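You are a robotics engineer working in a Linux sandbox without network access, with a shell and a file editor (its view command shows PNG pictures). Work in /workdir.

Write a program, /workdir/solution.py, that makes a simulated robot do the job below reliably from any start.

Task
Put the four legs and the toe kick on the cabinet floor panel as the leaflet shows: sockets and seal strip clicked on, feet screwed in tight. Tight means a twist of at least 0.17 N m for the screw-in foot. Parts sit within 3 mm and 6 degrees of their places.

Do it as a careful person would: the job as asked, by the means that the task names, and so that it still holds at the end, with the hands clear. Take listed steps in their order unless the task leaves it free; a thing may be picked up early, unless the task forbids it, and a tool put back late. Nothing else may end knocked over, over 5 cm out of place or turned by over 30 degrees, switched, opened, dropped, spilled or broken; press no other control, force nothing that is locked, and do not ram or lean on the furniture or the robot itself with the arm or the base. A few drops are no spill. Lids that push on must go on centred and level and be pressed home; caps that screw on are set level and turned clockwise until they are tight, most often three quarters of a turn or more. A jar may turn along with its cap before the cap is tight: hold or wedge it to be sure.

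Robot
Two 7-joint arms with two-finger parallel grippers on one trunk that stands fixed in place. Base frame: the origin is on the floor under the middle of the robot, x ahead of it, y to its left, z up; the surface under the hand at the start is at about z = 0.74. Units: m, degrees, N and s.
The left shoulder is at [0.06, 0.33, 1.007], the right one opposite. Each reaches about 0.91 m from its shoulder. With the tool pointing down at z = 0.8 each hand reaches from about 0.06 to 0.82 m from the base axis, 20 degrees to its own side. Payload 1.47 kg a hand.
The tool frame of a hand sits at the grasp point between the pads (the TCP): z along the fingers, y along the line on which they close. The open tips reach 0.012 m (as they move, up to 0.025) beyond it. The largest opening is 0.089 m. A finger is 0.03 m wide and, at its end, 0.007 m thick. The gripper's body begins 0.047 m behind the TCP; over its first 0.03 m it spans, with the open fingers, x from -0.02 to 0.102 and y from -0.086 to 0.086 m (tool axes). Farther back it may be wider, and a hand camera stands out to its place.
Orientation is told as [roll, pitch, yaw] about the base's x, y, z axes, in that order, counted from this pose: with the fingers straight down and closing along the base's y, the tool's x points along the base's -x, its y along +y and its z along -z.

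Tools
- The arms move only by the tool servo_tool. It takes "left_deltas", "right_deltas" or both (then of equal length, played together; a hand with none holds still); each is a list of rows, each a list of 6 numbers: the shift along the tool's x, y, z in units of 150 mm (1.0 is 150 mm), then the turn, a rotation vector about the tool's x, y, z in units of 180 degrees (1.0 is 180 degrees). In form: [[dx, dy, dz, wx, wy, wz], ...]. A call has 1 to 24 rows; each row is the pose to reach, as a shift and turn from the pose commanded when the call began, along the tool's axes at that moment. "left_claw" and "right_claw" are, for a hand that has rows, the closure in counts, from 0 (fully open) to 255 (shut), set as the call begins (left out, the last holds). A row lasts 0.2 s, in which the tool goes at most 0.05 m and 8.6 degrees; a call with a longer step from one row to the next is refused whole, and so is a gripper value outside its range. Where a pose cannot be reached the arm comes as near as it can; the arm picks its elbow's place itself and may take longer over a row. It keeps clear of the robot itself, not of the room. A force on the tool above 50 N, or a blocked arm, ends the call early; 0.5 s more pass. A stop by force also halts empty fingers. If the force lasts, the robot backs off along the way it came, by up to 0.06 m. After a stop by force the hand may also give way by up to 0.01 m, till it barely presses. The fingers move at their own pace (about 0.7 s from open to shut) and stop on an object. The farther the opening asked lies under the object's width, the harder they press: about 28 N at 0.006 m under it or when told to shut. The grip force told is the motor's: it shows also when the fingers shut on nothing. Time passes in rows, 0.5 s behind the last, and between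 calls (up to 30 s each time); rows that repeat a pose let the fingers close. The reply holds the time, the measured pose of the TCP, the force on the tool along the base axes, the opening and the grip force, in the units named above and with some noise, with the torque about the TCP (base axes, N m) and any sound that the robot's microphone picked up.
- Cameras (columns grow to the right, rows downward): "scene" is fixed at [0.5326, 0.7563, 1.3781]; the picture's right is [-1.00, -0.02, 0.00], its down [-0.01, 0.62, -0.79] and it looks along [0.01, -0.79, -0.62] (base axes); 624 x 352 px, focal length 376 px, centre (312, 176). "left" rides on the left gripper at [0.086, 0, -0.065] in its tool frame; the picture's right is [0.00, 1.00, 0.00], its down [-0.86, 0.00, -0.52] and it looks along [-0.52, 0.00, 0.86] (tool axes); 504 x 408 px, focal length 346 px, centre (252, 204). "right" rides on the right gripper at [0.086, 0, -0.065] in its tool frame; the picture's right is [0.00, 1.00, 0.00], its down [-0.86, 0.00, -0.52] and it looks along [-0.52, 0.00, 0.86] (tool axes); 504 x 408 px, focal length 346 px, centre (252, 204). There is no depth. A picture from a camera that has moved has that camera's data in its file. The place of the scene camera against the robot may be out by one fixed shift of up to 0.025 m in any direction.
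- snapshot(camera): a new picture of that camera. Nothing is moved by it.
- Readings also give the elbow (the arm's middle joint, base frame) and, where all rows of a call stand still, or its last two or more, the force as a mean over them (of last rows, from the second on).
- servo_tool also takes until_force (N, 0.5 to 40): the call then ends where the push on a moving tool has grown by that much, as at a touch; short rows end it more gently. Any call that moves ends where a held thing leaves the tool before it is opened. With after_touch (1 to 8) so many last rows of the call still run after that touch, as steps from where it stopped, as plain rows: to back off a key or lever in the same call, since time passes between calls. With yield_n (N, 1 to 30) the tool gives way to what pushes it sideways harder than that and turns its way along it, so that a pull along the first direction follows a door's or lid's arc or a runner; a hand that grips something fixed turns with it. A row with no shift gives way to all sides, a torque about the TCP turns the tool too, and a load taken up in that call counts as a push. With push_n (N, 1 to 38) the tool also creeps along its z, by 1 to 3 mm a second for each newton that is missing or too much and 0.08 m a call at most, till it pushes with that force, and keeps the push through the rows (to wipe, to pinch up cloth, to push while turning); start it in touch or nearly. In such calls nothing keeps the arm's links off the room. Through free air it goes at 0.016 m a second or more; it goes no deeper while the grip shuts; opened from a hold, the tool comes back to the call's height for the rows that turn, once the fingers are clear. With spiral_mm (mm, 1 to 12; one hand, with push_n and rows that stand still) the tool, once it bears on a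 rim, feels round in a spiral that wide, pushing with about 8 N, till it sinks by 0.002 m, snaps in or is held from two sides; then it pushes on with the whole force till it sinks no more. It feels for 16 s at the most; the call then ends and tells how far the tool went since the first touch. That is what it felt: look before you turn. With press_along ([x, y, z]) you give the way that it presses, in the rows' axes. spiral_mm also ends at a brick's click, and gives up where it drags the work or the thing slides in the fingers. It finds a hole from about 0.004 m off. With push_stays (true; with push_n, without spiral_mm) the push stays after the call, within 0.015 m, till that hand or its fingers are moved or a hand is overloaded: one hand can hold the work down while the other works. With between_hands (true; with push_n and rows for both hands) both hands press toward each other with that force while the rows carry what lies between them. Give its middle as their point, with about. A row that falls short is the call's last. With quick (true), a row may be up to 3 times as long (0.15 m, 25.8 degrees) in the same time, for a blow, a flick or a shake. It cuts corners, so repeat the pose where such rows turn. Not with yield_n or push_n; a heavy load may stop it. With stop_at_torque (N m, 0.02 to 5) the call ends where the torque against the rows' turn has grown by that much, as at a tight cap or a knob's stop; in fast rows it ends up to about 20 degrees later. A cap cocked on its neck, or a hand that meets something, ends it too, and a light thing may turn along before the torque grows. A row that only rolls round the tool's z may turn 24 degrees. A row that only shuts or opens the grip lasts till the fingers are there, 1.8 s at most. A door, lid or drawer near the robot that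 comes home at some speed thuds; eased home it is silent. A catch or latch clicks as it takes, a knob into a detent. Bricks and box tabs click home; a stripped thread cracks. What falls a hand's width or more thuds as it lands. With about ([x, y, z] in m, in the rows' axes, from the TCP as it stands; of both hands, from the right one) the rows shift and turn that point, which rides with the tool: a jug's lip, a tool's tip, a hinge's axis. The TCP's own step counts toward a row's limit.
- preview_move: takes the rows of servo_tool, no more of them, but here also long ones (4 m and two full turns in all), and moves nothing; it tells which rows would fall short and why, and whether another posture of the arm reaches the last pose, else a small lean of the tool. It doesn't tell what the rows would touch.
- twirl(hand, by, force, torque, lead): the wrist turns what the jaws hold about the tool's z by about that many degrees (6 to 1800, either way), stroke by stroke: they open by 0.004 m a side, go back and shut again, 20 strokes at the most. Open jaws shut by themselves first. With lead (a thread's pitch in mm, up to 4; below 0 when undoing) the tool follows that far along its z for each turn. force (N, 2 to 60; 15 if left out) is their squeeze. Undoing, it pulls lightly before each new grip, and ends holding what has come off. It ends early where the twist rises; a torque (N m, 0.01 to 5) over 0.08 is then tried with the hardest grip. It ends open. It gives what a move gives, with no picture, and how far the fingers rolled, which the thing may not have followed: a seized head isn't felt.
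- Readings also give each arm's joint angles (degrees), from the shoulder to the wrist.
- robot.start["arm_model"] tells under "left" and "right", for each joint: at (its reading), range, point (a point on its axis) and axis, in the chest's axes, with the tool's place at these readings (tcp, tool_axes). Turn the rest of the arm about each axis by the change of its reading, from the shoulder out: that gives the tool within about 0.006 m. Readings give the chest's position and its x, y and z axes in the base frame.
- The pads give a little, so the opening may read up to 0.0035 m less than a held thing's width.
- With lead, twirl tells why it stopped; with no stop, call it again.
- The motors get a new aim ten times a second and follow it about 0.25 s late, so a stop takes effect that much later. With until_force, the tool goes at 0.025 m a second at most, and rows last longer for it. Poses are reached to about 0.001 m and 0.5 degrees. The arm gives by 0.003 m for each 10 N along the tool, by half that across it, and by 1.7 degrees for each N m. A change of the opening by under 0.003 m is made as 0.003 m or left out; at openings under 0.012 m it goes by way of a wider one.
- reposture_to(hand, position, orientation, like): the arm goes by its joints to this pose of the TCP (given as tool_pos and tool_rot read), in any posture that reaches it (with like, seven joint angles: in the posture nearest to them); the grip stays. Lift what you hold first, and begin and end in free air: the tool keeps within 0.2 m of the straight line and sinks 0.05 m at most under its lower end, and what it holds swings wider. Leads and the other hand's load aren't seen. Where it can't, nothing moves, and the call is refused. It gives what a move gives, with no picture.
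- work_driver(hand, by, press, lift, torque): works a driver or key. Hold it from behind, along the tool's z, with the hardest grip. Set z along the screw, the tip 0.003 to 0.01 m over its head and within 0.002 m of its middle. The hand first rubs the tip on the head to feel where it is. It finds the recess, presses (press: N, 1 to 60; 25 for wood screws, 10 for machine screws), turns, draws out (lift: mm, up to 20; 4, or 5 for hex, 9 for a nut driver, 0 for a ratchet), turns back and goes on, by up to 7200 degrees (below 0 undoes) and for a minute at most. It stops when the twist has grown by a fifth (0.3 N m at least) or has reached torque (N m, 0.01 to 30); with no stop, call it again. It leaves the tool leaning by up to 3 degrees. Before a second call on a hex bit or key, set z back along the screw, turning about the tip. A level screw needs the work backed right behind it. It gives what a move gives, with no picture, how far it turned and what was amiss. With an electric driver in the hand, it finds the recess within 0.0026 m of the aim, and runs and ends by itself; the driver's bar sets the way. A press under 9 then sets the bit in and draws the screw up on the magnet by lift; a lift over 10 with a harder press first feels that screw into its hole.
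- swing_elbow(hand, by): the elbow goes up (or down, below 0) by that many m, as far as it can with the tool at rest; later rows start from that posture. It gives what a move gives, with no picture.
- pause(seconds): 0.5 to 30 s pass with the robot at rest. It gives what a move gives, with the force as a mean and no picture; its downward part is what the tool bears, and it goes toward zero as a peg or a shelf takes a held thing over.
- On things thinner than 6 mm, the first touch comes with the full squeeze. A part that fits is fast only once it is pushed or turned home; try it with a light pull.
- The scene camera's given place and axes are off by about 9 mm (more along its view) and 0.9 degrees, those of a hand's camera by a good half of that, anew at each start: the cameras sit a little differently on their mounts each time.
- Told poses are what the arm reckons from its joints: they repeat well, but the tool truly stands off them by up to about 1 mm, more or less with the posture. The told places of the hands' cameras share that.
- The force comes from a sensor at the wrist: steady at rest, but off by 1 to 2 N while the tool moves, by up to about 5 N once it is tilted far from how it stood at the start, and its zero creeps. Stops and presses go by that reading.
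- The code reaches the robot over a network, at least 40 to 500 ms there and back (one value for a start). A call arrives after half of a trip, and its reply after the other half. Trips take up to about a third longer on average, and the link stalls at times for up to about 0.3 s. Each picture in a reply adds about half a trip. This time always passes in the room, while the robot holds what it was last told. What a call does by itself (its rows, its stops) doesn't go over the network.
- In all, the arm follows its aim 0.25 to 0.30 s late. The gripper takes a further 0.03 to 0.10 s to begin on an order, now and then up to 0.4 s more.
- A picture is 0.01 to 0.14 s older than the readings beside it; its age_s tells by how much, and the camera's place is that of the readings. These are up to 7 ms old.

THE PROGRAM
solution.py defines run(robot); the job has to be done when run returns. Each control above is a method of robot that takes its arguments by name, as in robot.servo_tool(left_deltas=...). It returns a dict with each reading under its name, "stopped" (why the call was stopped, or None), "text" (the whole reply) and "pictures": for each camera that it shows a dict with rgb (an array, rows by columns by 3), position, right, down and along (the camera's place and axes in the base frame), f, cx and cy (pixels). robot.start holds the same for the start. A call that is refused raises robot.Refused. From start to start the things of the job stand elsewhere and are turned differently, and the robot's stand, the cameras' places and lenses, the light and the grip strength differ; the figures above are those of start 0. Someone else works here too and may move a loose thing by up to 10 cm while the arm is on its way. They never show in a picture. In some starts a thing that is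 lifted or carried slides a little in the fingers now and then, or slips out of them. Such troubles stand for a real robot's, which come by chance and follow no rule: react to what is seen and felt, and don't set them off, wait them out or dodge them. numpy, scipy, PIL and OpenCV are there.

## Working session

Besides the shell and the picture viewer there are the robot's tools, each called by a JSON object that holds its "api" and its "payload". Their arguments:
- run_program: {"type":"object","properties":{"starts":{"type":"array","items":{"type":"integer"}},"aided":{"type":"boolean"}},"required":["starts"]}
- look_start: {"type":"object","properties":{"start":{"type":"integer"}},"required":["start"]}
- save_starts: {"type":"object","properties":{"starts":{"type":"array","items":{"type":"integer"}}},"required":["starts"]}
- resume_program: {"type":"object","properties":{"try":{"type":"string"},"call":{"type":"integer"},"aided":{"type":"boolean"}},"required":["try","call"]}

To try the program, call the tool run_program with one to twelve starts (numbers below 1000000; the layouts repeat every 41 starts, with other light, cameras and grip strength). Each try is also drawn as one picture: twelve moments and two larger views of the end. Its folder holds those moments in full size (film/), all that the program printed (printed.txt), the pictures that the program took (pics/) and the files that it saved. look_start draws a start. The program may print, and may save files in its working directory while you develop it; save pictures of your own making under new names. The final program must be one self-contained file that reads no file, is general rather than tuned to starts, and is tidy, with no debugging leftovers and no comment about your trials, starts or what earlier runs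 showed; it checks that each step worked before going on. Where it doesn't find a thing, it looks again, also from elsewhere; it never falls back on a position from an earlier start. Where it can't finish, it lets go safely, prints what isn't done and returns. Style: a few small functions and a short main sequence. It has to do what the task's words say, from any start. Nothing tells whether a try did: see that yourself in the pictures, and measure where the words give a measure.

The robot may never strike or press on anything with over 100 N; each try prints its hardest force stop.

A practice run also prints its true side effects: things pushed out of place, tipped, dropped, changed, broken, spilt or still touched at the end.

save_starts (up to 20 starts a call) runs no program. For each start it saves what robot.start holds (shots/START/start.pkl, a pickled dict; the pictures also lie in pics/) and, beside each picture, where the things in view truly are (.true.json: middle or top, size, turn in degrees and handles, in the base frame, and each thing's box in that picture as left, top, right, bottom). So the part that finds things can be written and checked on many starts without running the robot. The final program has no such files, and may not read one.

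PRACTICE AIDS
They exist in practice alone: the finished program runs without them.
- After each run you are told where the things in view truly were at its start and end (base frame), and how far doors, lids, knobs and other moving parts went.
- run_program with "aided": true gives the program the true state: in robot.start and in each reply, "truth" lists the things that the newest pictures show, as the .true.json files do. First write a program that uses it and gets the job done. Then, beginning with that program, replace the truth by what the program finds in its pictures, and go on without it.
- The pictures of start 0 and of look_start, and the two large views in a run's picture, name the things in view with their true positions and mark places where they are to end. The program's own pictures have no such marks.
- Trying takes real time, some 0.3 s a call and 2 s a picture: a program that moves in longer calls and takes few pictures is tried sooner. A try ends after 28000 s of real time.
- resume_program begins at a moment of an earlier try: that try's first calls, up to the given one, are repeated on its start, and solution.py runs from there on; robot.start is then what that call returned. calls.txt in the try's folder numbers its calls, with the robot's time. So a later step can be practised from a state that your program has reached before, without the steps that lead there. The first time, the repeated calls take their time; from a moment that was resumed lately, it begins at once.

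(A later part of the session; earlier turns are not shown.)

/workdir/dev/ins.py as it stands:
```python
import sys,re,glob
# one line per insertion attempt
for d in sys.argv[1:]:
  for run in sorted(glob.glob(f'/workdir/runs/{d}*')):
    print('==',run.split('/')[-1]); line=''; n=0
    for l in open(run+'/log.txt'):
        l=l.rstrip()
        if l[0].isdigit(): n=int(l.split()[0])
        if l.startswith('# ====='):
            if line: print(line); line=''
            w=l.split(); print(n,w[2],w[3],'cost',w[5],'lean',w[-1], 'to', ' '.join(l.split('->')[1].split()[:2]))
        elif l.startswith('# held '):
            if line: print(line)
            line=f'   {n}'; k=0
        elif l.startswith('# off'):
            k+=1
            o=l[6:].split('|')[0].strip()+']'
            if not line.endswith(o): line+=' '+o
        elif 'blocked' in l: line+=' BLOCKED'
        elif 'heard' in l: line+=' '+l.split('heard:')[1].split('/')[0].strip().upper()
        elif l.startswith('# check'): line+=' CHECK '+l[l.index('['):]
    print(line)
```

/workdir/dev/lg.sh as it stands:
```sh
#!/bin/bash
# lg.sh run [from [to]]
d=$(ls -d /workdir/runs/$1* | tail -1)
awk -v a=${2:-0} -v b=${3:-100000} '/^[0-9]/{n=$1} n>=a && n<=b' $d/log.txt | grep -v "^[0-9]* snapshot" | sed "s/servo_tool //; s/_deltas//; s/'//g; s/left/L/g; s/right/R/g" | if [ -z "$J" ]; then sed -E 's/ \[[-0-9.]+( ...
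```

```bash
cd /workdir; python3 dev/ins.py 015 | cut -c1-220
```

```text
== 015_start0
44 socket right cost 0.5 lean 0 to [105.0 100.0
   55 [-0.3 0.0 14.3] [1.0 0.2 7.3] [0.8 -0.0 5.6] SNAP [1.4 -1.1 -1.9] CHECK [0.2 0.2 -0.6 | -0.1 0.1 -0.1] 0.87
67 socket left cost 0.5 lean 0 to [-105.0 100.0
   78 [-0.0 -0.4 13.0] [0.5 0.7 9.2] [0.5 1.0 9.2] [-0.1 0.0 8.9] [0.9 -0.8 4.1] SNAP [0.8 -0.9 -2.0] CHECK [0.2 -0.4 -0.3 | 0.1 0.1 0.0] 0.84
93 socket left cost 0.2 lean 0 to [-105.0 -55.0
   103 [-0.1 0.3 13.7] [-0.6 0.1 4.6] SNAP [-1.3 0.7 -4.1] CHECK [-0.5 0.2 -0.8 | 0.1 -0.0 -0.0] 0.73
112 socket left cost 0.1 lean 0 to [105.0 -55.0
   122 [-0.8 0.3 13.6] [0.0 0.2 8.9] [0.0 1.6 9.2] [0.8 0.4 9.1] [0.0 0.9 8.5]
   134 [0.5 -0.3 13.5] [-0.1 0.7 9.0] [0.0 0.8 9.0] [0.1 0.9 9.0] [0.0 1.2 8.8]
   146 [0.2 0.2 13.7] [-0.4 0.6 9.1] [-0.6 0.9 6.9] SNAP [0.1 0.8 -2.9] CHECK [-0.5 0.2 -0.9 | -0.0 -0.1 -0.0] 0.81
158 tube left cost 1.1 lean 7 to [-105.0 100.0
   167 [0.5 -0.8 22.1] [0.9 -0.2 16.8] [0.3 0.6 16.9] [-0.4 0.9 16.3] [-0.2 0.9 16.3]
   179 [-0.2 -0.0 22.0] [-0.0 -0.3 15.7] [-0.2 0.1 15.8] [0.1 0.6 15.9] [-0.1 0.5 15.8]
   191 [-0.1 0.6 21.8] [0.0 -0.1 15.9] [0.6 0.5 16.2] [-0.1 0.1 15.8] [-0.3 0.5 15.6]
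   203 [0.4 0.1 21.8] [0.2 -0.2 15.0] [0.1 -0.4 10.0] [-0.1 -0.8 -0.7] CHECK [-0.1 0.2 0.1 | 0.1 0.0 0.0] 0.8
214 tube right cost 0.5 lean 0 to [105.0 -55.0
   225 [0.3 -0.6 21.4] [0.8 1.1 6.2] [0.4 0.5 -0.1] CHECK [0.3 0.2 -0.3 | 0.0 0.1 -0.2] 0.96
234 tube right cost 0.1 lean 0 to [105.0 100.0
   243 [-0.3 0.3 22.2] [1.0 1.1 6.0] [1.1 1.2 0.2] CHECK [0.2 -0.1 -0.5 | -0.0 -0.0 -0.0] 0.88
253 tube right cost 0.1 lean 0 to [-105.0 -55.0
   262 [-0.3 0.0 22.1] [0.4 0.7 16.5] [-0.0 -0.3 9.6] [0.8 -0.8 -0.0] CHECK [0.3 -0.3 -0.4 | -0.1 0.1 -0.0] 0.8
272 clip left cost 1.2 lean 0 to [105.0 -55.0
   283 [-1.0 -0.5 54.5] [-1.0 -1.3 44.4] [-1.0 -0.3 0.3] CHECK [-0.2 -0.3 -0.1 | 0.0 -0.0 -2.0] 0.81
292 clip left cost 2.0 lean 0 to [-105.0 -55.0
   301 [0.0 0.8 58.3] [-0.2 -0.8 45.8] [-0.6 -0.6 -0.0] CHECK [0.1 -0.2 -0.1 | -0.0 -0.0 -1.9] 0.75
310 foot left cost 2.8 lean 14 to [-105.0 100.0
   319 [-0.5 -0.7 8.6] [-0.3 1.3 -4.1] [-0.5 1.8 -3.5] CHECK [0.3 -0.6 -0.3 | 0.0 0.0 0.8] 0.65 CHECK [0.3 0.0 -0.5 | -0.0 0.0 9.8] 0.57
379 foot right cost 0.7 lean 0 to [105.0 100.0
   390 [0.4 -0.2 9.3] [-0.4 0.0 -2.9] [-0.6 -0.3 -2.9] CHECK [-0.2 0.3 -0.0 | -0.0 -0.0 0.1] 0.5 CHECK [0.3 -0.5 -0.1 | -0.0 -0.0 9.6] 0.67
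451 foot right cost 0.2 lean 0 to [105.0 -55.0
   460 [-0.5 0.2 8.6] [0.1 -0.5 -2.2] [-0.1 -1.0 -2.1] CHECK [-0.6 0.4 -0.0 | -0.0 -0.0 -0.0] 0.49 CHECK [0.5 -0.4 -0.2 | 0.0 -0.0 8.7] 0.54
521 foot right cost 0.1 lean 0 to [-105.0 -55.0
   531 [-0.1 0.3 8.8] [0.4 0.6 -2.3] [0.2 0.8 -2.3] CHECK [0.6 -0.9 -0.6 | -0.0 -0.0 -0.1] 0.56 CHECK [-0.6 0.5 -0.2 | -0.0 0.0 9.7] 0.53
591 toe kick cost cost lean 0 to [0.0 -97.7
   602 [0.0 -0.5 27.1] [-0.4 -0.8 14.4] [-0.3 -1.1 2.5] [-0.2 -0.8 2.4] [0.1 -1.3 -8.9] CHECK [0.6 -0.5 0.4 | 0.1 -0.1 0.3] 0.62
614 seal strip cost cost lean 0 to [0.0 -97.7
   625 [0.2 0.0 12.9] [0.4 -0.4 -0.6] SNAP [-0.2 -1.1 -2.9] CHECK [0.8 -0.3 0.0 | -0.0 -0.2 0.0] 0.8
== 015_start1
44 socket right cost 2.9 lean 14 to [105.0 100.0
   53 [-0.7 0.7 13.4] [-0.2 0.2 7.2] [-0.2 0.2 7.0] SNAP [-0.2 1.2 -1.1] CHECK [-0.0 -0.0 -0.5 | 0.1 -0.0 -0.0] 0.93
64 socket left cost 1.9 lean 7 to [-105.0 100.0
   75 [-0.3 0.5 14.6] [0.6 -0.5 5.1] SNAP [0.9 0.4 -0.9] CHECK [0.2 -0.2 -0.7 | 0.1 0.1 0.1] 0.82
85 socket left cost 0.5 lean 0 to [105.0 -55.0
   94 [0.4 -0.3 13.5] [-0.9 -0.7 5.9]
   103 [0.4 0.7 13.5] [0.4 0.8 9.5] [0.9 1.4 9.4] [-0.9 -0.1 4.7] SNAP [-1.3 -0.7 -1.5] CHECK [-0.2 -0.3 -0.7 | 0.1 -0.1 0.1] 0.79
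115 socket left cost 0.2 lean 0 to [-105.0 -55.0
   125 [0.0 -0.1 13.7] [-0.3 0.7 3.7] SNAP [-0.7 0.9 -0.9] CHECK [-0.5 0.1 -0.7 | 0.0 -0.0 -0.0] 0.8
133 tube right cost 2.2 lean 7 to [105.0 100.0
   144 [0.3 -0.0 20.9] [1.5 0.3 5.4] [1.8 0.4 -0.3] CHECK [0.0 -0.1 0.0 | 0.1 0.1 -0.4] 0.86
154 tube left cost 3.6 lean 21 to [-105.0 100.0
   165 [0.3 -0.0 21.7] [-0.2 -0.9 15.4] [0.1 -0.7 9.6] [-0.0 -1.2 -0.3] CHECK [0.2 -0.2 -0.3 | -0.1 -0.2 0.4] 0.67
176 tube right cost 0.9 lean 0 to [-105.0 -55.0
   187 [0.1 -0.8 21.7] [1.3 -1.5 5.9] [1.5 -1.6 0.1] CHECK [1.0 -0.6 -0.2 | 0.2 0.2 0.0] 0.84
197 tube right cost 1.2 lean 7 to [105.0 -55.0
   206 [0.2 0.5 21.2] [-0.2 1.1 4.8] [-0.4 1.3 0.1] CHECK [-0.2 0.3 0.1 | -0.1 0.1 0.4] 0.93
215 clip left cost 1.7 lean 0 to [105.0 -55.0
   226 [0.0 -0.2 57.9] [-0.6 -1.2 44.3] [-0.3 0.1 0.4] CHECK [-0.1 -0.4 0.0 | 0.0 -0.0 -2.0] 0.77
235 clip left cost 2.0 lean 0 to [-105.0 -55.0
   244 [0.2 0.4 57.9] [0.0 -1.7 44.1] [-0.1 -0.6 0.5] CHECK [-0.0 -0.2 0.0 | 0.0 -0.0 -1.9] 0.76
253 foot left cost 3.3 lean 21 to [-105.0 100.0
   262 [0.1 0.0 8.9] [-0.1 1.0 -2.5] [0.2 1.6 -2.4] CHECK [-0.2 -0.4 -0.2 | -0.0 -0.0 -1.7] 0.66 CHECK [-0.0 0.2 -0.2 | -0.0 -0.0 0.9] 0.51
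383 foot right cost 2.5 lean 14 to [105.0 100.0
   394 [-0.3 -0.5 9.9] [-0.7 1.7 -3.5] [-0.9 2.0 -3.9] CHECK [0.2 0.1 -0.7 | 0.0 0.0 0.1] 0.89 CHECK [-0.0 0.2 -0.6 | -0.0 0.0 9.6] 0.76
504 foot right cost 1.2 lean 0 to [-105.0 -55.0
   514 [0.3 -0.5 9.1] [0.6 -0.3 -1.5] [0.6 0.1 -1.6] CHECK [0.9 -0.4 -0.6 | -0.0 -0.0 -0.9] 0.59 CHECK [-0.8 0.4 -0.5 | -0.0 -0.0 9.8] 0.66
572 foot right cost 0.6 lean 0 to [105.0 -55.0
   582 [0.5 0.1 8.7] [0.2 0.2 -1.8] [0.1 -0.1 -1.8] CHECK [0.0 0.5 -0.1 | -0.0 0.0 0.5] 0.48 CHECK [-0.4 -0.5 -0.4 | 0.0 0.0 10.7] 0.63
641 toe kick cost cost lean 0 to [0.0 -97.7
   652 [-0.2 -0.6 26.8] [-0.7 -0.9 14.3] [-0.5 -1.2 2.5] [-0.8 -1.2 2.7] [-0.8 -1.8 -8.7] CHECK [-0.4 -0.3 0.2 | 0.0 0.1 -0.3] 0.76
664 seal strip cost cost lean 0 to [0.0 -97.7

== 015_start20
46 socket left cost 0.3 lean 0 to [-105.0 100.0
   58 [0.6 -0.7 14.1] [-1.2 -0.3 10.4] [-2.0 -0.5 10.2] [-0.8 -0.6 10.1] [-0.6 -0.3 10.1]
   70 [0.5 -0.3 13.8] [-1.3 -0.9 9.8] [-1.2 -0.6 9.9] [-0.7 -0.1 9.7] [-0.7 -0.8 9.6]
   82 [-0.2 -0.3 14.2] [-1.4 -1.1 10.1] [-1.8 -0.9 10.1] [-0.7 -0.5 9.9] [0.5 -0.2 9.5]
   94 [0.3 -0.1 14.0] [-1.0 -0.2 10.1] [-2.0 -0.7 10.2] [-0.4 -0.8 9.8] [0.0 -0.8 9.8]
== 015_start3
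44 socket right cost 0.2 lean 0 to [105.0 -55.0
   55 [0.3 -0.3 14.0] [0.4 0.5 4.4] SNAP [0.4 1.0 -1.3] CHECK [0.4 0.2 -0.6 | -0.0 0.0 0.2] 0.79
64 socket right cost 0.0 lean 0 to [-105.0 -55.0
   74 [0.2 -0.5 14.0] [-0.0 0.6 5.4] SNAP [-0.4 1.3 -0.4] CHECK [0.1 0.3 -0.6 | -0.1 0.1 0.2] 0.87
83 socket left cost 0.4 lean 0 to [-105.0 100.0
   95 [0.7 -0.1 13.8] [-0.6 -0.6 4.5] SNAP [-0.8 -0.1 -2.1] CHECK [-0.4 -0.1 -0.9 | 0.2 -0.1 0.1] 0.61
104 socket left cost 0.0 lean 0 to [105.0 100.0
   113 [-0.0 -0.5 14.6] [0.1 0.4 9.3] [-0.5 -0.3 6.1] SNAP [-0.4 -0.9 -1.9] CHECK [-0.1 -0.3 -0.9 | 0.1 -0.1 0.3] 0.75
124 tube left cost 0.2 lean 0 to [-105.0 -55.0
   134 [0.1 -0.0 21.3] [-0.3 -0.4 5.1] [0.6 -0.8 -0.9] CHECK [0.2 0.0 -0.4 | 0.1 -0.0 -0.0] 0.74
143 tube left cost 0.1 lean 0 to [105.0 -55.0
   153 [-0.5 0.1 21.8] [-0.3 -0.7 15.0] [0.2 -0.5 8.8] [0.3 -1.2 -1.4] CHECK [0.5 -0.0 -0.5 | 0.1 -0.0 0.1] 0.67
163 tube right cost 0.4 lean 0 to [-105.0 100.0
   174 [-0.3 0.0 20.7] [0.6 1.0 6.1] [0.3 1.2 -0.1] CHECK [0.1 0.4 -0.3 | -0.0 -0.0 -0.0] 0.89
184 tube right cost 0.1 lean 0 to [105.0 100.0
   193 [-0.4 0.5 21.6] [-0.4 0.0 16.9] [0.2 -0.2 9.6] [0.5 0.2 -0.2] CHECK [0.0 -0.0 -0.3 | 0.0 0.0 0.1] 0.95
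203 clip left cost 1.2 lean 0 to [-105.0 -55.0
   214 [-0.2 0.1 57.5] [-0.8 -0.9 44.9] [-0.2 -0.5 -0.2] CHECK [-0.4 -0.0 -0.1 | 0.0 0.0 2.8] 0.78
223 clip left cost 1.5 lean 0 to [105.0 -55.0
   232 [-0.3 0.3 57.2] [-1.1 -0.5 44.7] [-0.9 -0.8 -0.5] CHECK [0.1 0.3 -0.1 | 0.0 -0.0 -1.4] 0.6
241 foot right cost 0.6 lean 0 to [105.0 -55.0
   252 [0.2 0.4 8.9] [-1.2 -0.4 -2.5] [-1.3 -0.3 -2.5] CHECK [-0.5 0.3 0.1 | -0.1 -0.0 0.0] 0.56 CHECK [0.9 -0.4 -0.1 | 0.0 0.0 8.9] 0.62
314 foot right cost 0.1 lean 0 to [-105.0 -55.0
   323 [-0.3 0.6 9.1] [-1.5 -0.3 -1.6] [-1.7 -0.3 -1.6] CHECK [0.9 -0.2 -0.7 | -0.0 -0.1 -0.4] 0.64 CHECK [-0.8 -0.2 -0.4 | -0.0 -0.1 9.1] 0.67
383 foot right cost 0.1 lean 0 to [-105.0 100.0
   392 [-0.0 -0.2 8.5] [-0.7 0.1 -2.2] [-0.9 0.2 -2.3] CHECK [1.0 -0.2 -0.7 | -0.0 -0.1 -0.2] 0.51 CHECK [-0.6 -0.3 -0.2 | -0.0 -0.0 9.6] 0.58
452 foot right cost 0.1 lean 0 to [105.0 100.0
   462 [-0.3 -0.4 8.7] [-0.6 0.4 -2.5] [-0.7 0.7 -2.5] CHECK [-0.2 0.3 -0.0 | -0.1 0.0 -0.2] 0.54 CHECK [0.3 -0.8 -0.3 | -0.0 0.0 8.7] 0.68
523 toe kick cost cost lean 0 to [0.0 -97.7
   534 [0.5 0.4 27.5] [-0.8 -0.6 14.6] [-1.0 0.3 2.5] [0.3 0.9 2.5] [2.0 1.9 -15.4] CHECK [-0.0 0.3 0.4 | 0.1 -0.1 0.1] 0.56
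546 seal strip cost cost lean 0 to [0.0 -97.7
   557 [0.0 -0.6 11.7] [-0.8 0.4 0.1] SNAP [-1.3 0.2 -1.2] CHECK [-1.3 -0.0 0.0 | 0.0 0.3 0.0] 0.9
== 015_start6
44 socket right cost 1.7 lean 7 to [105.0 100.0
   53 [1.0 -0.0 14.0] [-0.4 -0.9 4.6] SNAP [-0.2 -1.2 -1.7] CHECK [0.0 -0.2 -0.6 | 0.1 0.0 -0.1] 0.87
63 socket left cost 1.5 lean 7 to [-105.0 100.0
   74 [-0.5 -0.5 12.4] [-0.0 -0.8 7.1] [-0.0 -0.5 6.7] SNAP [0.8 4.2 -2.2] CHECK [0.1 -0.2 -0.4 | 0.1 0.1 -0.1] 0.89
87 socket left cost 0.1 lean 0 to [-105.0 -55.0
   97 [-0.2 0.1 14.0] [-0.5 0.6 4.2] SNAP [-0.6 0.7 -0.4] CHECK [-0.1 0.2 -0.5 | -0.1 0.1 -0.0] 0.84
105 socket left cost 0.0 lean 0 to [105.0 -55.0
   115 [0.0 0.6 14.5] [-0.7 0.3 9.2] [-0.6 0.1 6.5] SNAP [-0.8 0.3 -2.3] CHECK [-0.2 0.0 -0.6 | -0.1 -0.1 0.1] 0.8
127 tube left cost 2.1 lean 14 to [-105.0 100.0
   136 [0.3 -0.1 22.2] [-0.8 -1.5 5.4] [-0.5 -1.0 -0.8] CHECK [-0.2 0.0 0.0 | 0.0 0.0 -0.1] 0.87
146 tube right cost 1.6 lean 7 to [105.0 100.0
   157 [0.0 -0.1 21.5] [0.8 0.0 7.5] [0.9 -0.3 -0.7] CHECK [-0.1 -0.1 0.0 | 0.1 0.2 -0.6] 0.83
167 tube right cost 0.3 lean 0 to [-105.0 -55.0
   176 [-0.0 0.1 21.5] [0.6 -1.4 5.9] [1.3 -1.1 -0.0] CHECK [0.8 -0.4 -0.4 | 0.1 0.1 -0.0] 0.8
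186 tube right cost 1.2 lean 7 to [105.0 -55.0
   195 [-0.5 0.0 22.1] [-0.3 1.2 5.6] [0.4 0.7 -0.3] CHECK [-0.1 0.2 -0.1 | -0.1 0.1 0.3] 0.91
204 clip left cost 1.3 lean 0 to [105.0 -55.0
   215 [-0.6 -0.3 57.3] [-1.0 -0.9 43.9] [-1.1 -0.2 -0.0] CHECK [0.0 -0.7 -0.0 | 0.1 -0.0 0.9] 0.75
224 clip left cost 2.0 lean 0 to [-105.0 -55.0
   233 [-0.4 0.6 57.7] [-0.5 -1.0 44.9] [-0.4 -0.8 -0.2] CHECK [0.2 -0.3 0.0 | -0.0 -0.0 -1.9] 0.79
242 foot left cost 3.5 lean 21 to [-105.0 100.0
   251 [0.5 0.6 8.5] [0.4 2.1 -3.8] [0.7 3.1 -3.8] CHECK [0.7 -0.1 -0.3 | -0.0 -0.0 -0.1] 0.59 CHECK [-0.4 -0.3 -0.1 | 0.0 -0.0 1.2] 0.5
331 foot right cost 1.9 lean 7 to [105.0 100.0
   342 [0.1 -0.5 8.6] [-0.6 1.0 -2.5] [-1.2 1.5 -2.4] CHECK [0.2 -0.3 -0.8 | -0.1 -0.0 -0.5] 0.68 CHECK [-0.1 0.3 -0.5 | -0.0 -0.0 10.2] 0.78
412 foot right cost 0.8 lean 0 to [-105.0 -55.0
   422 [0.2 0.5 8.4] [0.4 1.2 -3.0] [0.7 1.3 -3.0] CHECK [1.2 -0.6 -0.7 | -0.1 -0.1 -1.0] 0.56 CHECK [-1.0 0.4 -0.4 | -0.1 0.0 10.0] 0.6
481 foot right cost 0.8 lean 0 to [105.0 -55.0
   491 [-0.8 -1.0 8.0] [0.1 1.0 -2.4] [-0.8 0.6 -1.8] CHECK [0.0 1.0 0.0 | -0.1 0.0 0.4] 0.54 CHECK [-0.5 -0.7 -0.2 | -0.0 0.0 9.9] 0.57
551 toe kick cost cost lean 0 to [0.0 -97.7
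   562 [-0.1 0.0 26.2] [-0.8 -1.1 15.0] [-0.6 -1.3 1.7] [-1.0 -0.0 1.3] [-2.2 -0.3 -8.3] CHECK [-0.6 -0.4 0.7 | 0.1 -0.0 0.1] 0.73
574 seal strip cost cost lean 0 to [0.0 -97.7
   585 [-0.2 0.5 12.3] [0.0 0.3 2.4] SNAP [3.0 1.3 1.5] CHECK [0.2 -0.0 -0.5 | -0.1 -0.1 0.0] 0.72
== 015_start9
44 socket left cost 2.5 lean 14 to [105.0 100.0
   55 [-0.1 0.0 13.5] [-0.3 -0.2 6.7] SNAP [0.0 0.2 -1.8] CHECK [-0.0 -0.1 -0.8 | -0.1 -0.1 0.1] 0.89
64 socket left cost 0.1 lean 0 to [-105.0 -55.0
   73 [0.2 -0.6 13.7] [0.2 -0.3 6.0] SNAP [0.6 -0.2 -1.4] CHECK [0.5 -0.0 -1.0 | 0.0 0.0 0.2] 0.8
82 socket left cost 0.2 lean 0 to [-105.0 100.0
   93 [-0.2 -0.1 13.4] [-0.7 0.2 3.8] SNAP [-1.2 0.1 -0.5] CHECK [0.0 0.0 -0.6 | -0.1 0.1 0.4] 0.85
101 socket left cost 0.1 lean 0 to [105.0 -55.0
   111 [-0.3 0.5 13.8] [-0.3 0.7 9.3] [-0.7 0.6 5.7] SNAP [-0.1 1.2 -1.7] CHECK [-0.2 0.1 -1.0 | -0.1 -0.1 0.1] 0.78
122 tube right cost 0.7 lean 0 to [105.0 100.0
   133 [-0.6 -0.3 22.0] [-0.2 0.2 15.1] [-0.2 0.0 8.9] [-0.4 0.8 -0.7] CHECK [-0.1 0.1 -0.4 | -0.0 0.1 0.2] 0.75
144 tube left cost 1.6 lean 7 to [-105.0 100.0
   155 [0.0 0.0 21.6] [0.0 -1.1 5.8] [0.5 -1.5 -0.5] CHECK [-0.1 -0.6 0.1 | 0.1 0.0 0.3] 0.72
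165 tube right cost 0.5 lean 0 to [105.0 -55.0
   176 [0.1 -0.1 22.2] [-0.2 0.8 6.5] [-0.3 0.6 -0.5] CHECK [-0.5 0.3 -0.4 | -0.0 0.1 -0.0] 0.81
185 tube right cost 0.2 lean 0 to [-105.0 -55.0
   194 [0.1 -0.3 22.3] [0.8 -0.7 6.5] [1.0 -0.9 -0.3] CHECK [0.5 -0.4 -0.3 | -0.1 0.1 -0.0] 0.6
204 clip left cost 1.2 lean 0 to [105.0 -55.0
   215 [0.4 -0.0 58.3] [-0.8 -1.0 44.8] [-0.9 -0.8 0.3] CHECK [0.0 0.0 -0.0 | 0.0 -0.0 -2.1] 0.79
224 clip left cost 2.0 lean 0 to [-105.0 -55.0
   233 [0.3 0.5 58.1] [-0.4 -0.9 45.2] [-0.6 -0.7 -0.0] CHECK [0.1 -0.3 -0.0 | -0.0 -0.0 -2.0] 0.76
242 foot left cost 2.1 lean 14 to [-105.0 100.0
   251 [1.0 0.4 8.6] [1.0 0.9 -2.7] [0.9 1.2 -3.2] CHECK [1.3 -0.1 -0.3 | 0.0 0.0 0.1] 0.67 CHECK [-0.7 -0.1 -0.3 | 0.0 0.0 9.4] 0.6
311 foot right cost 1.2 lean 0 to [105.0 100.0
   322 [-0.3 -0.2 9.4] [-0.9 0.2 -2.2] [-1.2 0.6 -2.4] CHECK [-0.3 0.2 0.0 | -0.1 -0.0 -0.3] 0.45 CHECK [0.3 -0.1 -0.2 | 0.0 0.0 0.7] 0.55
384 foot right cost 0.5 lean 0 to [-105.0 -55.0
```

View /workdir/runs/015_start0/film.png

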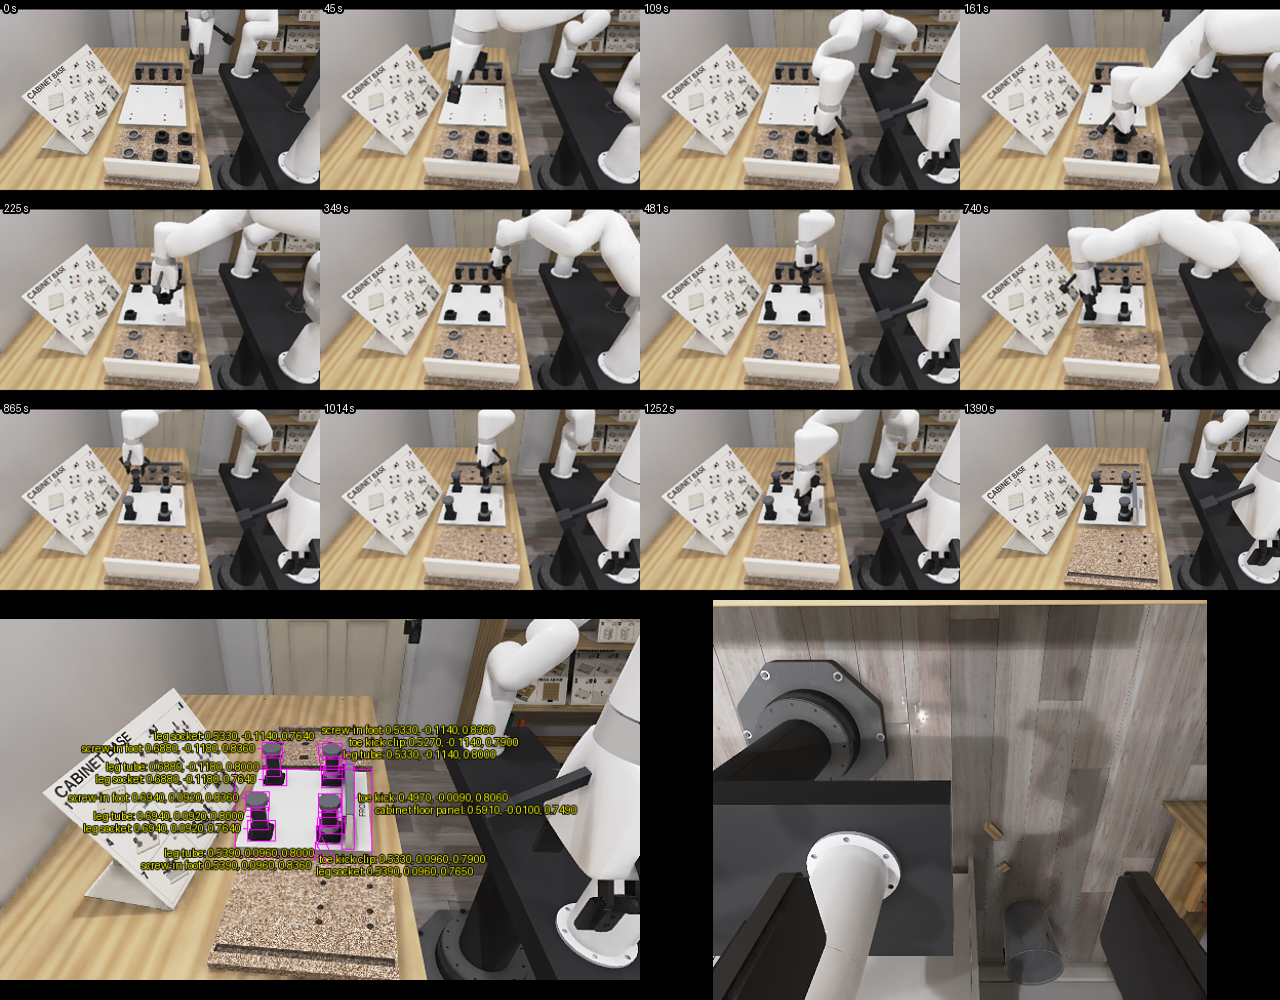

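```bash
cd /workdir; W=170 dev/lg.sh 015_start20 56 95 | sed 's/>> row .*TOUCH.*/T/'; W=170 dev/lg.sh 015_start0 120 152 | sed 's/>> row .*TOUCH.*/T/'
```

```text
56 L=24 t=109.9 | [0.2951,-0.0473,0.9188] [-0.1,0.0,73.8] [0.2,-0.5,-0.5] [0.07,0.02,0.0] 0.044
57 L=5 t=111.5 | [0.2878,-0.0993,0.8903] [0.0,0.0,44.9] [0.0,-0.1,-0.3] [0.03,0.0,0.02] 0.044
# held socket in tool [-1.0 1.7 7.3 | -0.4 0.5 -44.8] moved [2.1 0.3 -0.8 | 0.3 0.4 -0.1] 0.67
# wide 0.52 0.52
# panel [388.2 7.9 758.9 | -0.0 0.1 90.4] 0.52
59 L=2 t=113.1 | [0.2893,-0.0994,0.8128] [0.1,-0.5,45.6] [0.1,-0.2,-0.2] [0.03,0.02,0.0] 0.044
60 L=3 t=114.3 | [0.2901,-0.0993,0.8043] [0.1,-0.5,45.6] [0.2,-0.2,-0.1] [0.03,0.03,0.01] 0.044
# off [0.6 -0.7 14.1 | 0.1 0.1 -0.0]
61 until_force=10.0,L=10 t=116.3 | [0.2897,-0.101,0.8006] [-0.1,-0.4,45.6] [-0.1,-0.1,0.6] [0.03,0.0,0.01] 0.044 T
# off [-1.2 -0.3 10.4 | 0.0 0.3 -0.0]
# off [-1.2 -0.3 10.4 | 0.0 0.3 -0.0]
62 L=19 t=120.7 | [0.2903,-0.1028,0.8006] [-0.4,-0.6,45.6] [0.0,0.1,11.2] [0.19,0.06,0.0] 0.044
63 L=1 t=121.6 | [0.2899,-0.1018,0.8004] [-0.1,-0.5,45.6] [0.4,-0.3,0.5] [0.0,0.02,0.01] 0.044
# off [-2.0 -0.5 10.2 | -0.1 0.2 -0.0]
# off [-2.0 -0.5 10.2 | -0.1 0.2 -0.0]
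64 L=19 t=126.0 | [0.2903,-0.1013,0.8002] [-0.4,-0.6,45.5] [0.5,-0.5,11.5] [0.18,0.06,0.0] 0.044
65 L=1 t=126.8 | [0.29,-0.1006,0.8003] [-0.2,-0.5,45.6] [0.7,0.0,0.6] [-0.05,0.06,0.01] 0.044
# off [-0.8 -0.6 10.1 | -0.1 0.3 -0.0]
# off [-0.8 -0.6 10.1 | -0.1 0.3 -0.0]
66 L=19 t=131.3 | [0.2915,-0.1,0.8] [-0.3,-0.6,45.7] [2.1,1.7,12.0] [0.19,-0.04,-0.01] 0.044
67 L=1 t=132.1 | [0.2897,-0.1005,0.8003] [0.3,-0.7,45.5] [0.2,-0.2,0.7] [0.01,0.0,0.01] 0.044
# off [-0.6 -0.3 10.1 | 0.1 -0.2 -0.1]
68 L=3 t=133.3 | [0.29,-0.1008,0.8153] [0.3,-0.7,45.6] [0.2,0.1,-0.2] [-0.01,0.03,0.0] 0.044
69 L=5 t=134.9 | [0.2884,-0.1016,0.8908] [0.0,-0.5,45.5] [0.5,-0.1,-0.4] [0.01,0.08,0.0] 0.044
# held socket in tool [-1.3 1.5 7.2 | -0.5 0.8 -44.9] moved [0.0 -0.3 0.1 | 0.2 0.3 0.1] 0.63
# panel [388.1 7.8 758.9 | -0.1 0.1 90.4] 0.6
71 L=2 t=136.2 | [0.2887,-0.0995,0.8124] [0.1,-1.1,45.5] [0.0,-0.3,-0.2] [0.05,-0.01,-0.01] 0.044
72 L=3 t=137.5 | [0.2893,-0.0995,0.804] [0.2,-1.1,45.5] [0.3,-0.3,0.0] [0.04,0.04,0.0] 0.044
# off [0.5 -0.3 13.8 | -0.1 -0.1 -0.0]
73 until_force=10.0,L=10 t=139.5 | [0.2898,-0.1012,0.8] [-0.2,-1.0,45.5] [0.2,0.0,0.5] [0.01,0.04,-0.01] 0.044 T
# off [-1.3 -0.9 9.8 | -0.3 0.2 -0.0]
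# off [-1.3 -0.9 9.8 | -0.3 0.2 -0.0]
74 L=19 t=143.9 | [0.2904,-0.1029,0.8] [-0.2,-1.1,45.5] [1.0,-0.9,10.6] [0.11,0.04,0.0] 0.044
75 L=1 t=144.8 | [0.2896,-0.1012,0.8001] [0.3,-1.1,45.5] [0.2,0.0,0.0] [0.01,0.03,0.0] 0.044
# off [-1.2 -0.6 9.9 | -0.0 -0.2 -0.0]
# off [-1.2 -0.6 9.9 | -0.0 -0.2 -0.0]
76 L=19 t=149.2 | [0.2904,-0.1011,0.7997] [-0.1,-0.7,45.5] [0.4,-1.0,9.6] [0.09,0.06,0.0] 0.044
77 L=1 t=150.0 | [0.2891,-0.1007,0.7999] [0.3,-0.8,45.5] [0.1,0.0,0.5] [0.03,0.06,0.0] 0.044
# off [-0.7 -0.1 9.7 | 0.2 0.0 -0.0]
# off [-0.7 -0.1 9.7 | 0.2 0.0 -0.0]
78 L=19 t=154.4 | [0.2908,-0.0995,0.7996] [-0.4,-1.0,45.7] [0.7,4.5,14.6] [0.25,-0.02,0.01] 0.044
79 L=1 t=155.3 | [0.2898,-0.1006,0.7998] [0.0,-0.9,45.6] [0.2,0.4,1.0] [-0.02,0.01,0.0] 0.044
# off [-0.7 -0.8 9.6 | -0.1 0.2 0.1]
80 L=3 t=156.5 | [0.289,-0.1005,0.8155] [0.1,-0.9,45.5] [0.2,-0.2,-0.7] [0.03,0.02,0.0] 0.044
81 L=5 t=158.2 | [0.288,-0.1022,0.8907] [0.0,-0.9,45.5] [-0.1,-0.1,-0.4] [0.02,-0.01,0.01] 0.044
# held socket in tool [-0.8 1.3 6.4 | -0.8 1.1 -44.9] moved [-0.4 0.2 0.8 | 0.2 0.3 0.0] 0.63
# panel [388.1 7.3 759.1 | -0.1 0.1 90.4] 0.55
83 L=2 t=159.6 | [0.2893,-0.0999,0.812] [0.4,-1.5,45.5] [0.2,-0.2,-0.1] [0.03,0.02,0.0] 0.044
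84 L=3 t=160.8 | [0.2895,-0.1003,0.8037] [0.4,-1.5,45.5] [0.2,-0.2,-0.1] [0.03,0.02,0.01] 0.044
# off [-0.2 -0.3 14.2 | 0.0 -0.2 0.0]
85 until_force=10.0,L=10 t=162.6 | [0.2903,-0.1014,0.7996] [0.3,-1.4,45.5] [0.1,0.3,1.0] [0.0,0.05,0.0] 0.044 T
# off [-1.4 -1.1 10.1 | 0.0 -0.1 0.0]
# off [-1.4 -1.1 10.1 | 0.0 -0.1 0.0]
86 L=19 t=167.0 | [0.2907,-0.1027,0.7995] [-0.2,-1.4,45.5] [0.4,0.2,12.7] [0.17,0.09,0.01] 0.044
87 L=1 t=167.8 | [0.2901,-0.1018,0.7996] [0.3,-1.4,45.5] [0.3,-0.2,0.7] [0.02,0.04,0.0] 0.044
# off [-1.8 -0.9 10.1 | 0.0 -0.1 0.0]
# off [-1.8 -0.9 10.1 | 0.0 -0.1 0.0]
88 L=19 t=172.3 | [0.2903,-0.1018,0.7994] [-0.1,-1.2,45.6] [0.3,-0.3,10.9] [0.17,0.07,0.01] 0.044
89 L=1 t=173.1 | [0.2897,-0.1007,0.7994] [0.3,-1.2,45.6] [0.4,-0.3,0.3] [0.01,0.03,0.01] 0.044
# off [-0.7 -0.5 9.9 | 0.1 0.1 0.1]
# off [-0.7 -0.5 9.9 | 0.1 0.1 0.1]
90 L=19 t=177.6 | [0.2908,-0.0992,0.7991] [-0.3,-1.2,45.7] [1.2,3.7,11.6] [-0.02,-0.05,0.03] 0.044
91 L=1 t=178.4 | [0.2894,-0.0995,0.799] [0.4,-1.3,45.6] [0.8,2.1,1.0] [0.08,0.04,0.01] 0.044
# off [0.5 -0.2 9.5 | 0.1 -0.1 0.1]
92 L=3 t=179.6 | [0.2894,-0.1008,0.8154] [0.3,-1.2,45.6] [0.3,-0.1,-0.3] [0.01,0.04,0.0] 0.044
93 L=5 t=181.2 | [0.2874,-0.1019,0.89] [0.3,-1.2,45.5] [0.1,-0.3,-0.3] [0.05,0.01,0.01] 0.044
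# held socket in tool [-1.3 1.0 6.0 | -0.8 1.3 -45.0] moved [0.1 -0.6 0.5 | 0.0 0.2 0.1] 0.66
# panel [388.1 7.5 759.1 | -0.0 0.1 90.4] 0.58
95 L=2 t=182.5 | [0.2893,-0.1008,0.8115] [0.2,-1.6,45.2] [0.1,-0.3,-0.2] [0.03,-0.01,0.0] 0.044
120 L=4 t=258.4 | [0.4622,0.318,0.8154] [0.0,0.0,70.5] [0.3,-0.3,-0.6] [0.04,0.03,0.0] 0.044
121 L=15 t=262.4 | [0.5338,-0.1116,0.8908] [-0.4,0.1,73.4] [0.5,-0.3,-0.8] [0.04,0.07,0.01] 0.044
# held socket in tool [-1.1 -0.2 6.7 | 0.4 -0.8 165.0] moved [-0.9 0.5 -0.3 | -0.4 -0.8 -0.2] 0.66
# panel [592.0 -8.7 759.5 | -0.0 0.0 -91.8] 0.85
123 L=2 t=264.2 | [0.5339,-0.113,0.8141] [-0.1,-0.9,73.4] [0.7,-0.3,0.2] [0.04,0.09,0.0] 0.0437
124 L=3 t=265.6 | [0.5334,-0.1122,0.8037] [0.0,-0.9,73.4] [0.3,-0.5,-0.3] [0.06,0.05,0.01] 0.0437
# off [-0.8 0.3 13.6 | -0.1 0.1 0.2]
125 until_force=10.0,L=10 t=268.2 | [0.5333,-0.113,0.799] [-0.1,-0.9,73.4] [0.1,0.4,0.7] [0.0,0.09,0.0] 0.0437 T
# off [0.0 0.2 8.9 | -0.0 0.1 0.2]
# off [0.0 0.2 8.9 | -0.0 0.1 0.2]
126 L=19 t=272.8 | [0.5352,-0.1134,0.7993] [-0.6,-0.7,73.0] [-0.5,0.8,8.9] [-0.02,0.01,0.0] 0.0437
127 L=1 t=273.9 | [0.5347,-0.113,0.7993] [-0.2,-0.8,73.0] [0.4,-0.1,0.0] [0.03,0.01,0.01] 0.0437
# off [0.0 1.6 9.2 | 0.0 -0.1 -0.2]
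# off [0.0 1.6 9.2 | 0.0 -0.1 -0.2]
128 L=19 t=278.6 | [0.5344,-0.1126,0.7989] [-0.6,-0.7,73.1] [-0.3,1.5,8.4] [0.03,-0.03,0.01] 0.0437
129 L=1 t=279.6 | [0.5335,-0.1138,0.7992] [-0.2,-1.0,73.0] [0.9,-0.3,0.1] [0.09,0.05,-0.01] 0.0437
# off [0.8 0.4 9.1 | 0.1 0.1 -0.2]
# off [0.8 0.4 9.1 | 0.1 0.1 -0.2]
130 L=19 t=284.2 | [0.5344,-0.1113,0.7986] [-0.6,-0.9,73.4] [0.9,2.8,7.9] [0.06,-0.04,0.02] 0.0437
131 L=1 t=285.2 | [0.534,-0.113,0.7986] [-0.2,-1.1,73.3] [1.7,0.4,0.9] [0.14,0.02,-0.01] 0.0437
# off [0.0 0.9 8.5 | 0.1 0.2 0.1]
132 L=3 t=286.6 | [0.5332,-0.1139,0.814] [-0.1,-0.9,73.3] [0.5,-0.2,-0.9] [0.04,0.08,0.0] 0.0437
133 L=5 t=288.6 | [0.5323,-0.1147,0.8901] [-0.1,-0.9,73.3] [0.1,-0.2,-0.8] [0.02,0.01,-0.01] 0.0437
# held-wide 0.6 0.6 [-0.0 0.0 -0.0 | 0.0 0.0 -0.0]
# held socket in tool [-1.4 -0.2 5.6 | 0.7 -2.5 161.2] moved [-0.3 0.1 1.1 | -0.3 -1.7 3.8] 0.6
# panel [591.8 -8.6 759.6 | -0.0 0.0 -91.8] 0.85
135 L=2 t=292.4 | [0.533,-0.1128,0.8116] [0.0,-2.4,69.6] [0.0,-0.2,-0.8] [0.04,0.01,0.01] 0.0437
136 L=3 t=293.8 | [0.5325,-0.1138,0.8025] [0.1,-2.6,69.4] [0.2,-0.2,-0.2] [0.03,0.03,0.0] 0.0437
# off [0.5 -0.3 13.5 | 0.0 -0.0 -0.0]
137 until_force=10.0,L=10 t=296.4 | [0.5335,-0.1133,0.798] [0.2,-2.6,69.3] [-0.5,0.0,0.4] [0.05,0.06,-0.03] 0.0437 T
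# off [-0.1 0.7 9.0 | -0.1 0.0 -0.1]
# off [-0.1 0.7 9.0 | -0.1 0.0 -0.1]
138 L=19 t=301.0 | [0.5338,-0.113,0.7978] [-0.2,-2.3,69.0] [-1.9,2.2,9.8] [0.02,0.15,-0.22] 0.0437
139 L=1 t=302.1 | [0.5336,-0.1134,0.798] [0.3,-2.7,69.3] [-1.4,1.8,0.9] [0.11,0.12,-0.03] 0.0437
# off [0.0 0.8 9.0 | -0.1 0.1 -0.1]
# off [0.0 0.8 9.0 | -0.1 0.1 -0.1]
140 L=19 t=306.7 | [0.5337,-0.1131,0.7977] [-0.3,-2.5,69.1] [-0.1,1.8,9.2] [0.05,0.12,-0.23] 0.0437
141 L=1 t=307.7 | [0.5337,-0.1135,0.798] [0.2,-2.7,69.3] [-1.2,2.4,2.0] [0.08,0.14,-0.06] 0.0437
# off [0.1 0.9 9.0 | -0.1 0.1 -0.1]
# off [0.1 0.9 9.0 | -0.1 0.1 -0.1]
142 L=19 t=312.4 | [0.5339,-0.1131,0.7976] [-0.3,-2.5,69.0] [-0.1,2.0,9.4] [0.0,0.06,-0.25] 0.0437
143 L=1 t=313.4 | [0.534,-0.1134,0.7978] [0.0,-2.7,69.1] [1.0,2.4,2.7] [0.03,0.03,-0.22] 0.0437
# off [0.0 1.2 8.8 | 0.1 0.0 -0.3]
144 L=3 t=314.8 | [0.5328,-0.1138,0.8138] [0.1,-2.6,69.4] [0.4,-0.1,-0.2] [0.01,0.06,-0.01] 0.0437
145 L=5 t=316.8 | [0.5309,-0.1179,0.8881] [0.1,-2.6,69.4] [0.5,-0.2,-0.7] [0.02,0.07,0.0] 0.0437
# held socket in tool [-1.6 0.1 5.5 | 0.8 -2.8 160.1] moved [-0.3 -0.2 0.1 | -0.0 -0.3 1.1] 0.65
# panel [592.1 -8.8 759.5 | -0.0 0.1 -91.7] 0.83
147 L=2 t=318.7 | [0.534,-0.114,0.8112] [0.0,-3.0,68.8] [0.6,0.0,-0.4] [0.0,0.08,0.01] 0.0437
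148 L=3 t=320.1 | [0.5335,-0.1141,0.8025] [0.0,-3.0,68.3] [0.7,-0.3,-0.4] [0.05,0.1,0.01] 0.0437
# off [0.2 0.2 13.7 | 0.2 0.0 -0.1]
149 until_force=10.0,L=10 t=322.6 | [0.5339,-0.1135,0.7979] [0.4,-2.8,68.4] [-0.4,2.5,1.5] [0.09,0.08,-0.01] 0.0437 T
# off [-0.4 0.6 9.1 | -0.2 -0.0 -0.0]
# off [-0.4 0.6 9.1 | -0.2 -0.0 -0.0]
150 L=19 t=327.2 | [0.5339,-0.1132,0.7956] [0.0,-2.8,68.2] [1.2,2.0,5.5] [0.06,0.03,-0.13] 0.0437
151 L=1 t=328.2 | [0.5342,-0.1133,0.7957] [0.4,-2.8,68.2] [0.2,2.7,1.5] [0.05,0.07,-0.12] 0.0437
# off [-0.6 0.9 6.9 | -0.2 -0.0 -0.2]
# off [-0.6 0.9 6.9 | -0.2 -0.0 -0.2]
152 until_force=20.0,L=13 t=331.3 | [0.5342,-0.1134,0.7926] [0.2,-2.7,68.0] [-1.8,3.5,2.7] [0.05,0.11,-0.19] 0.0437 T
```

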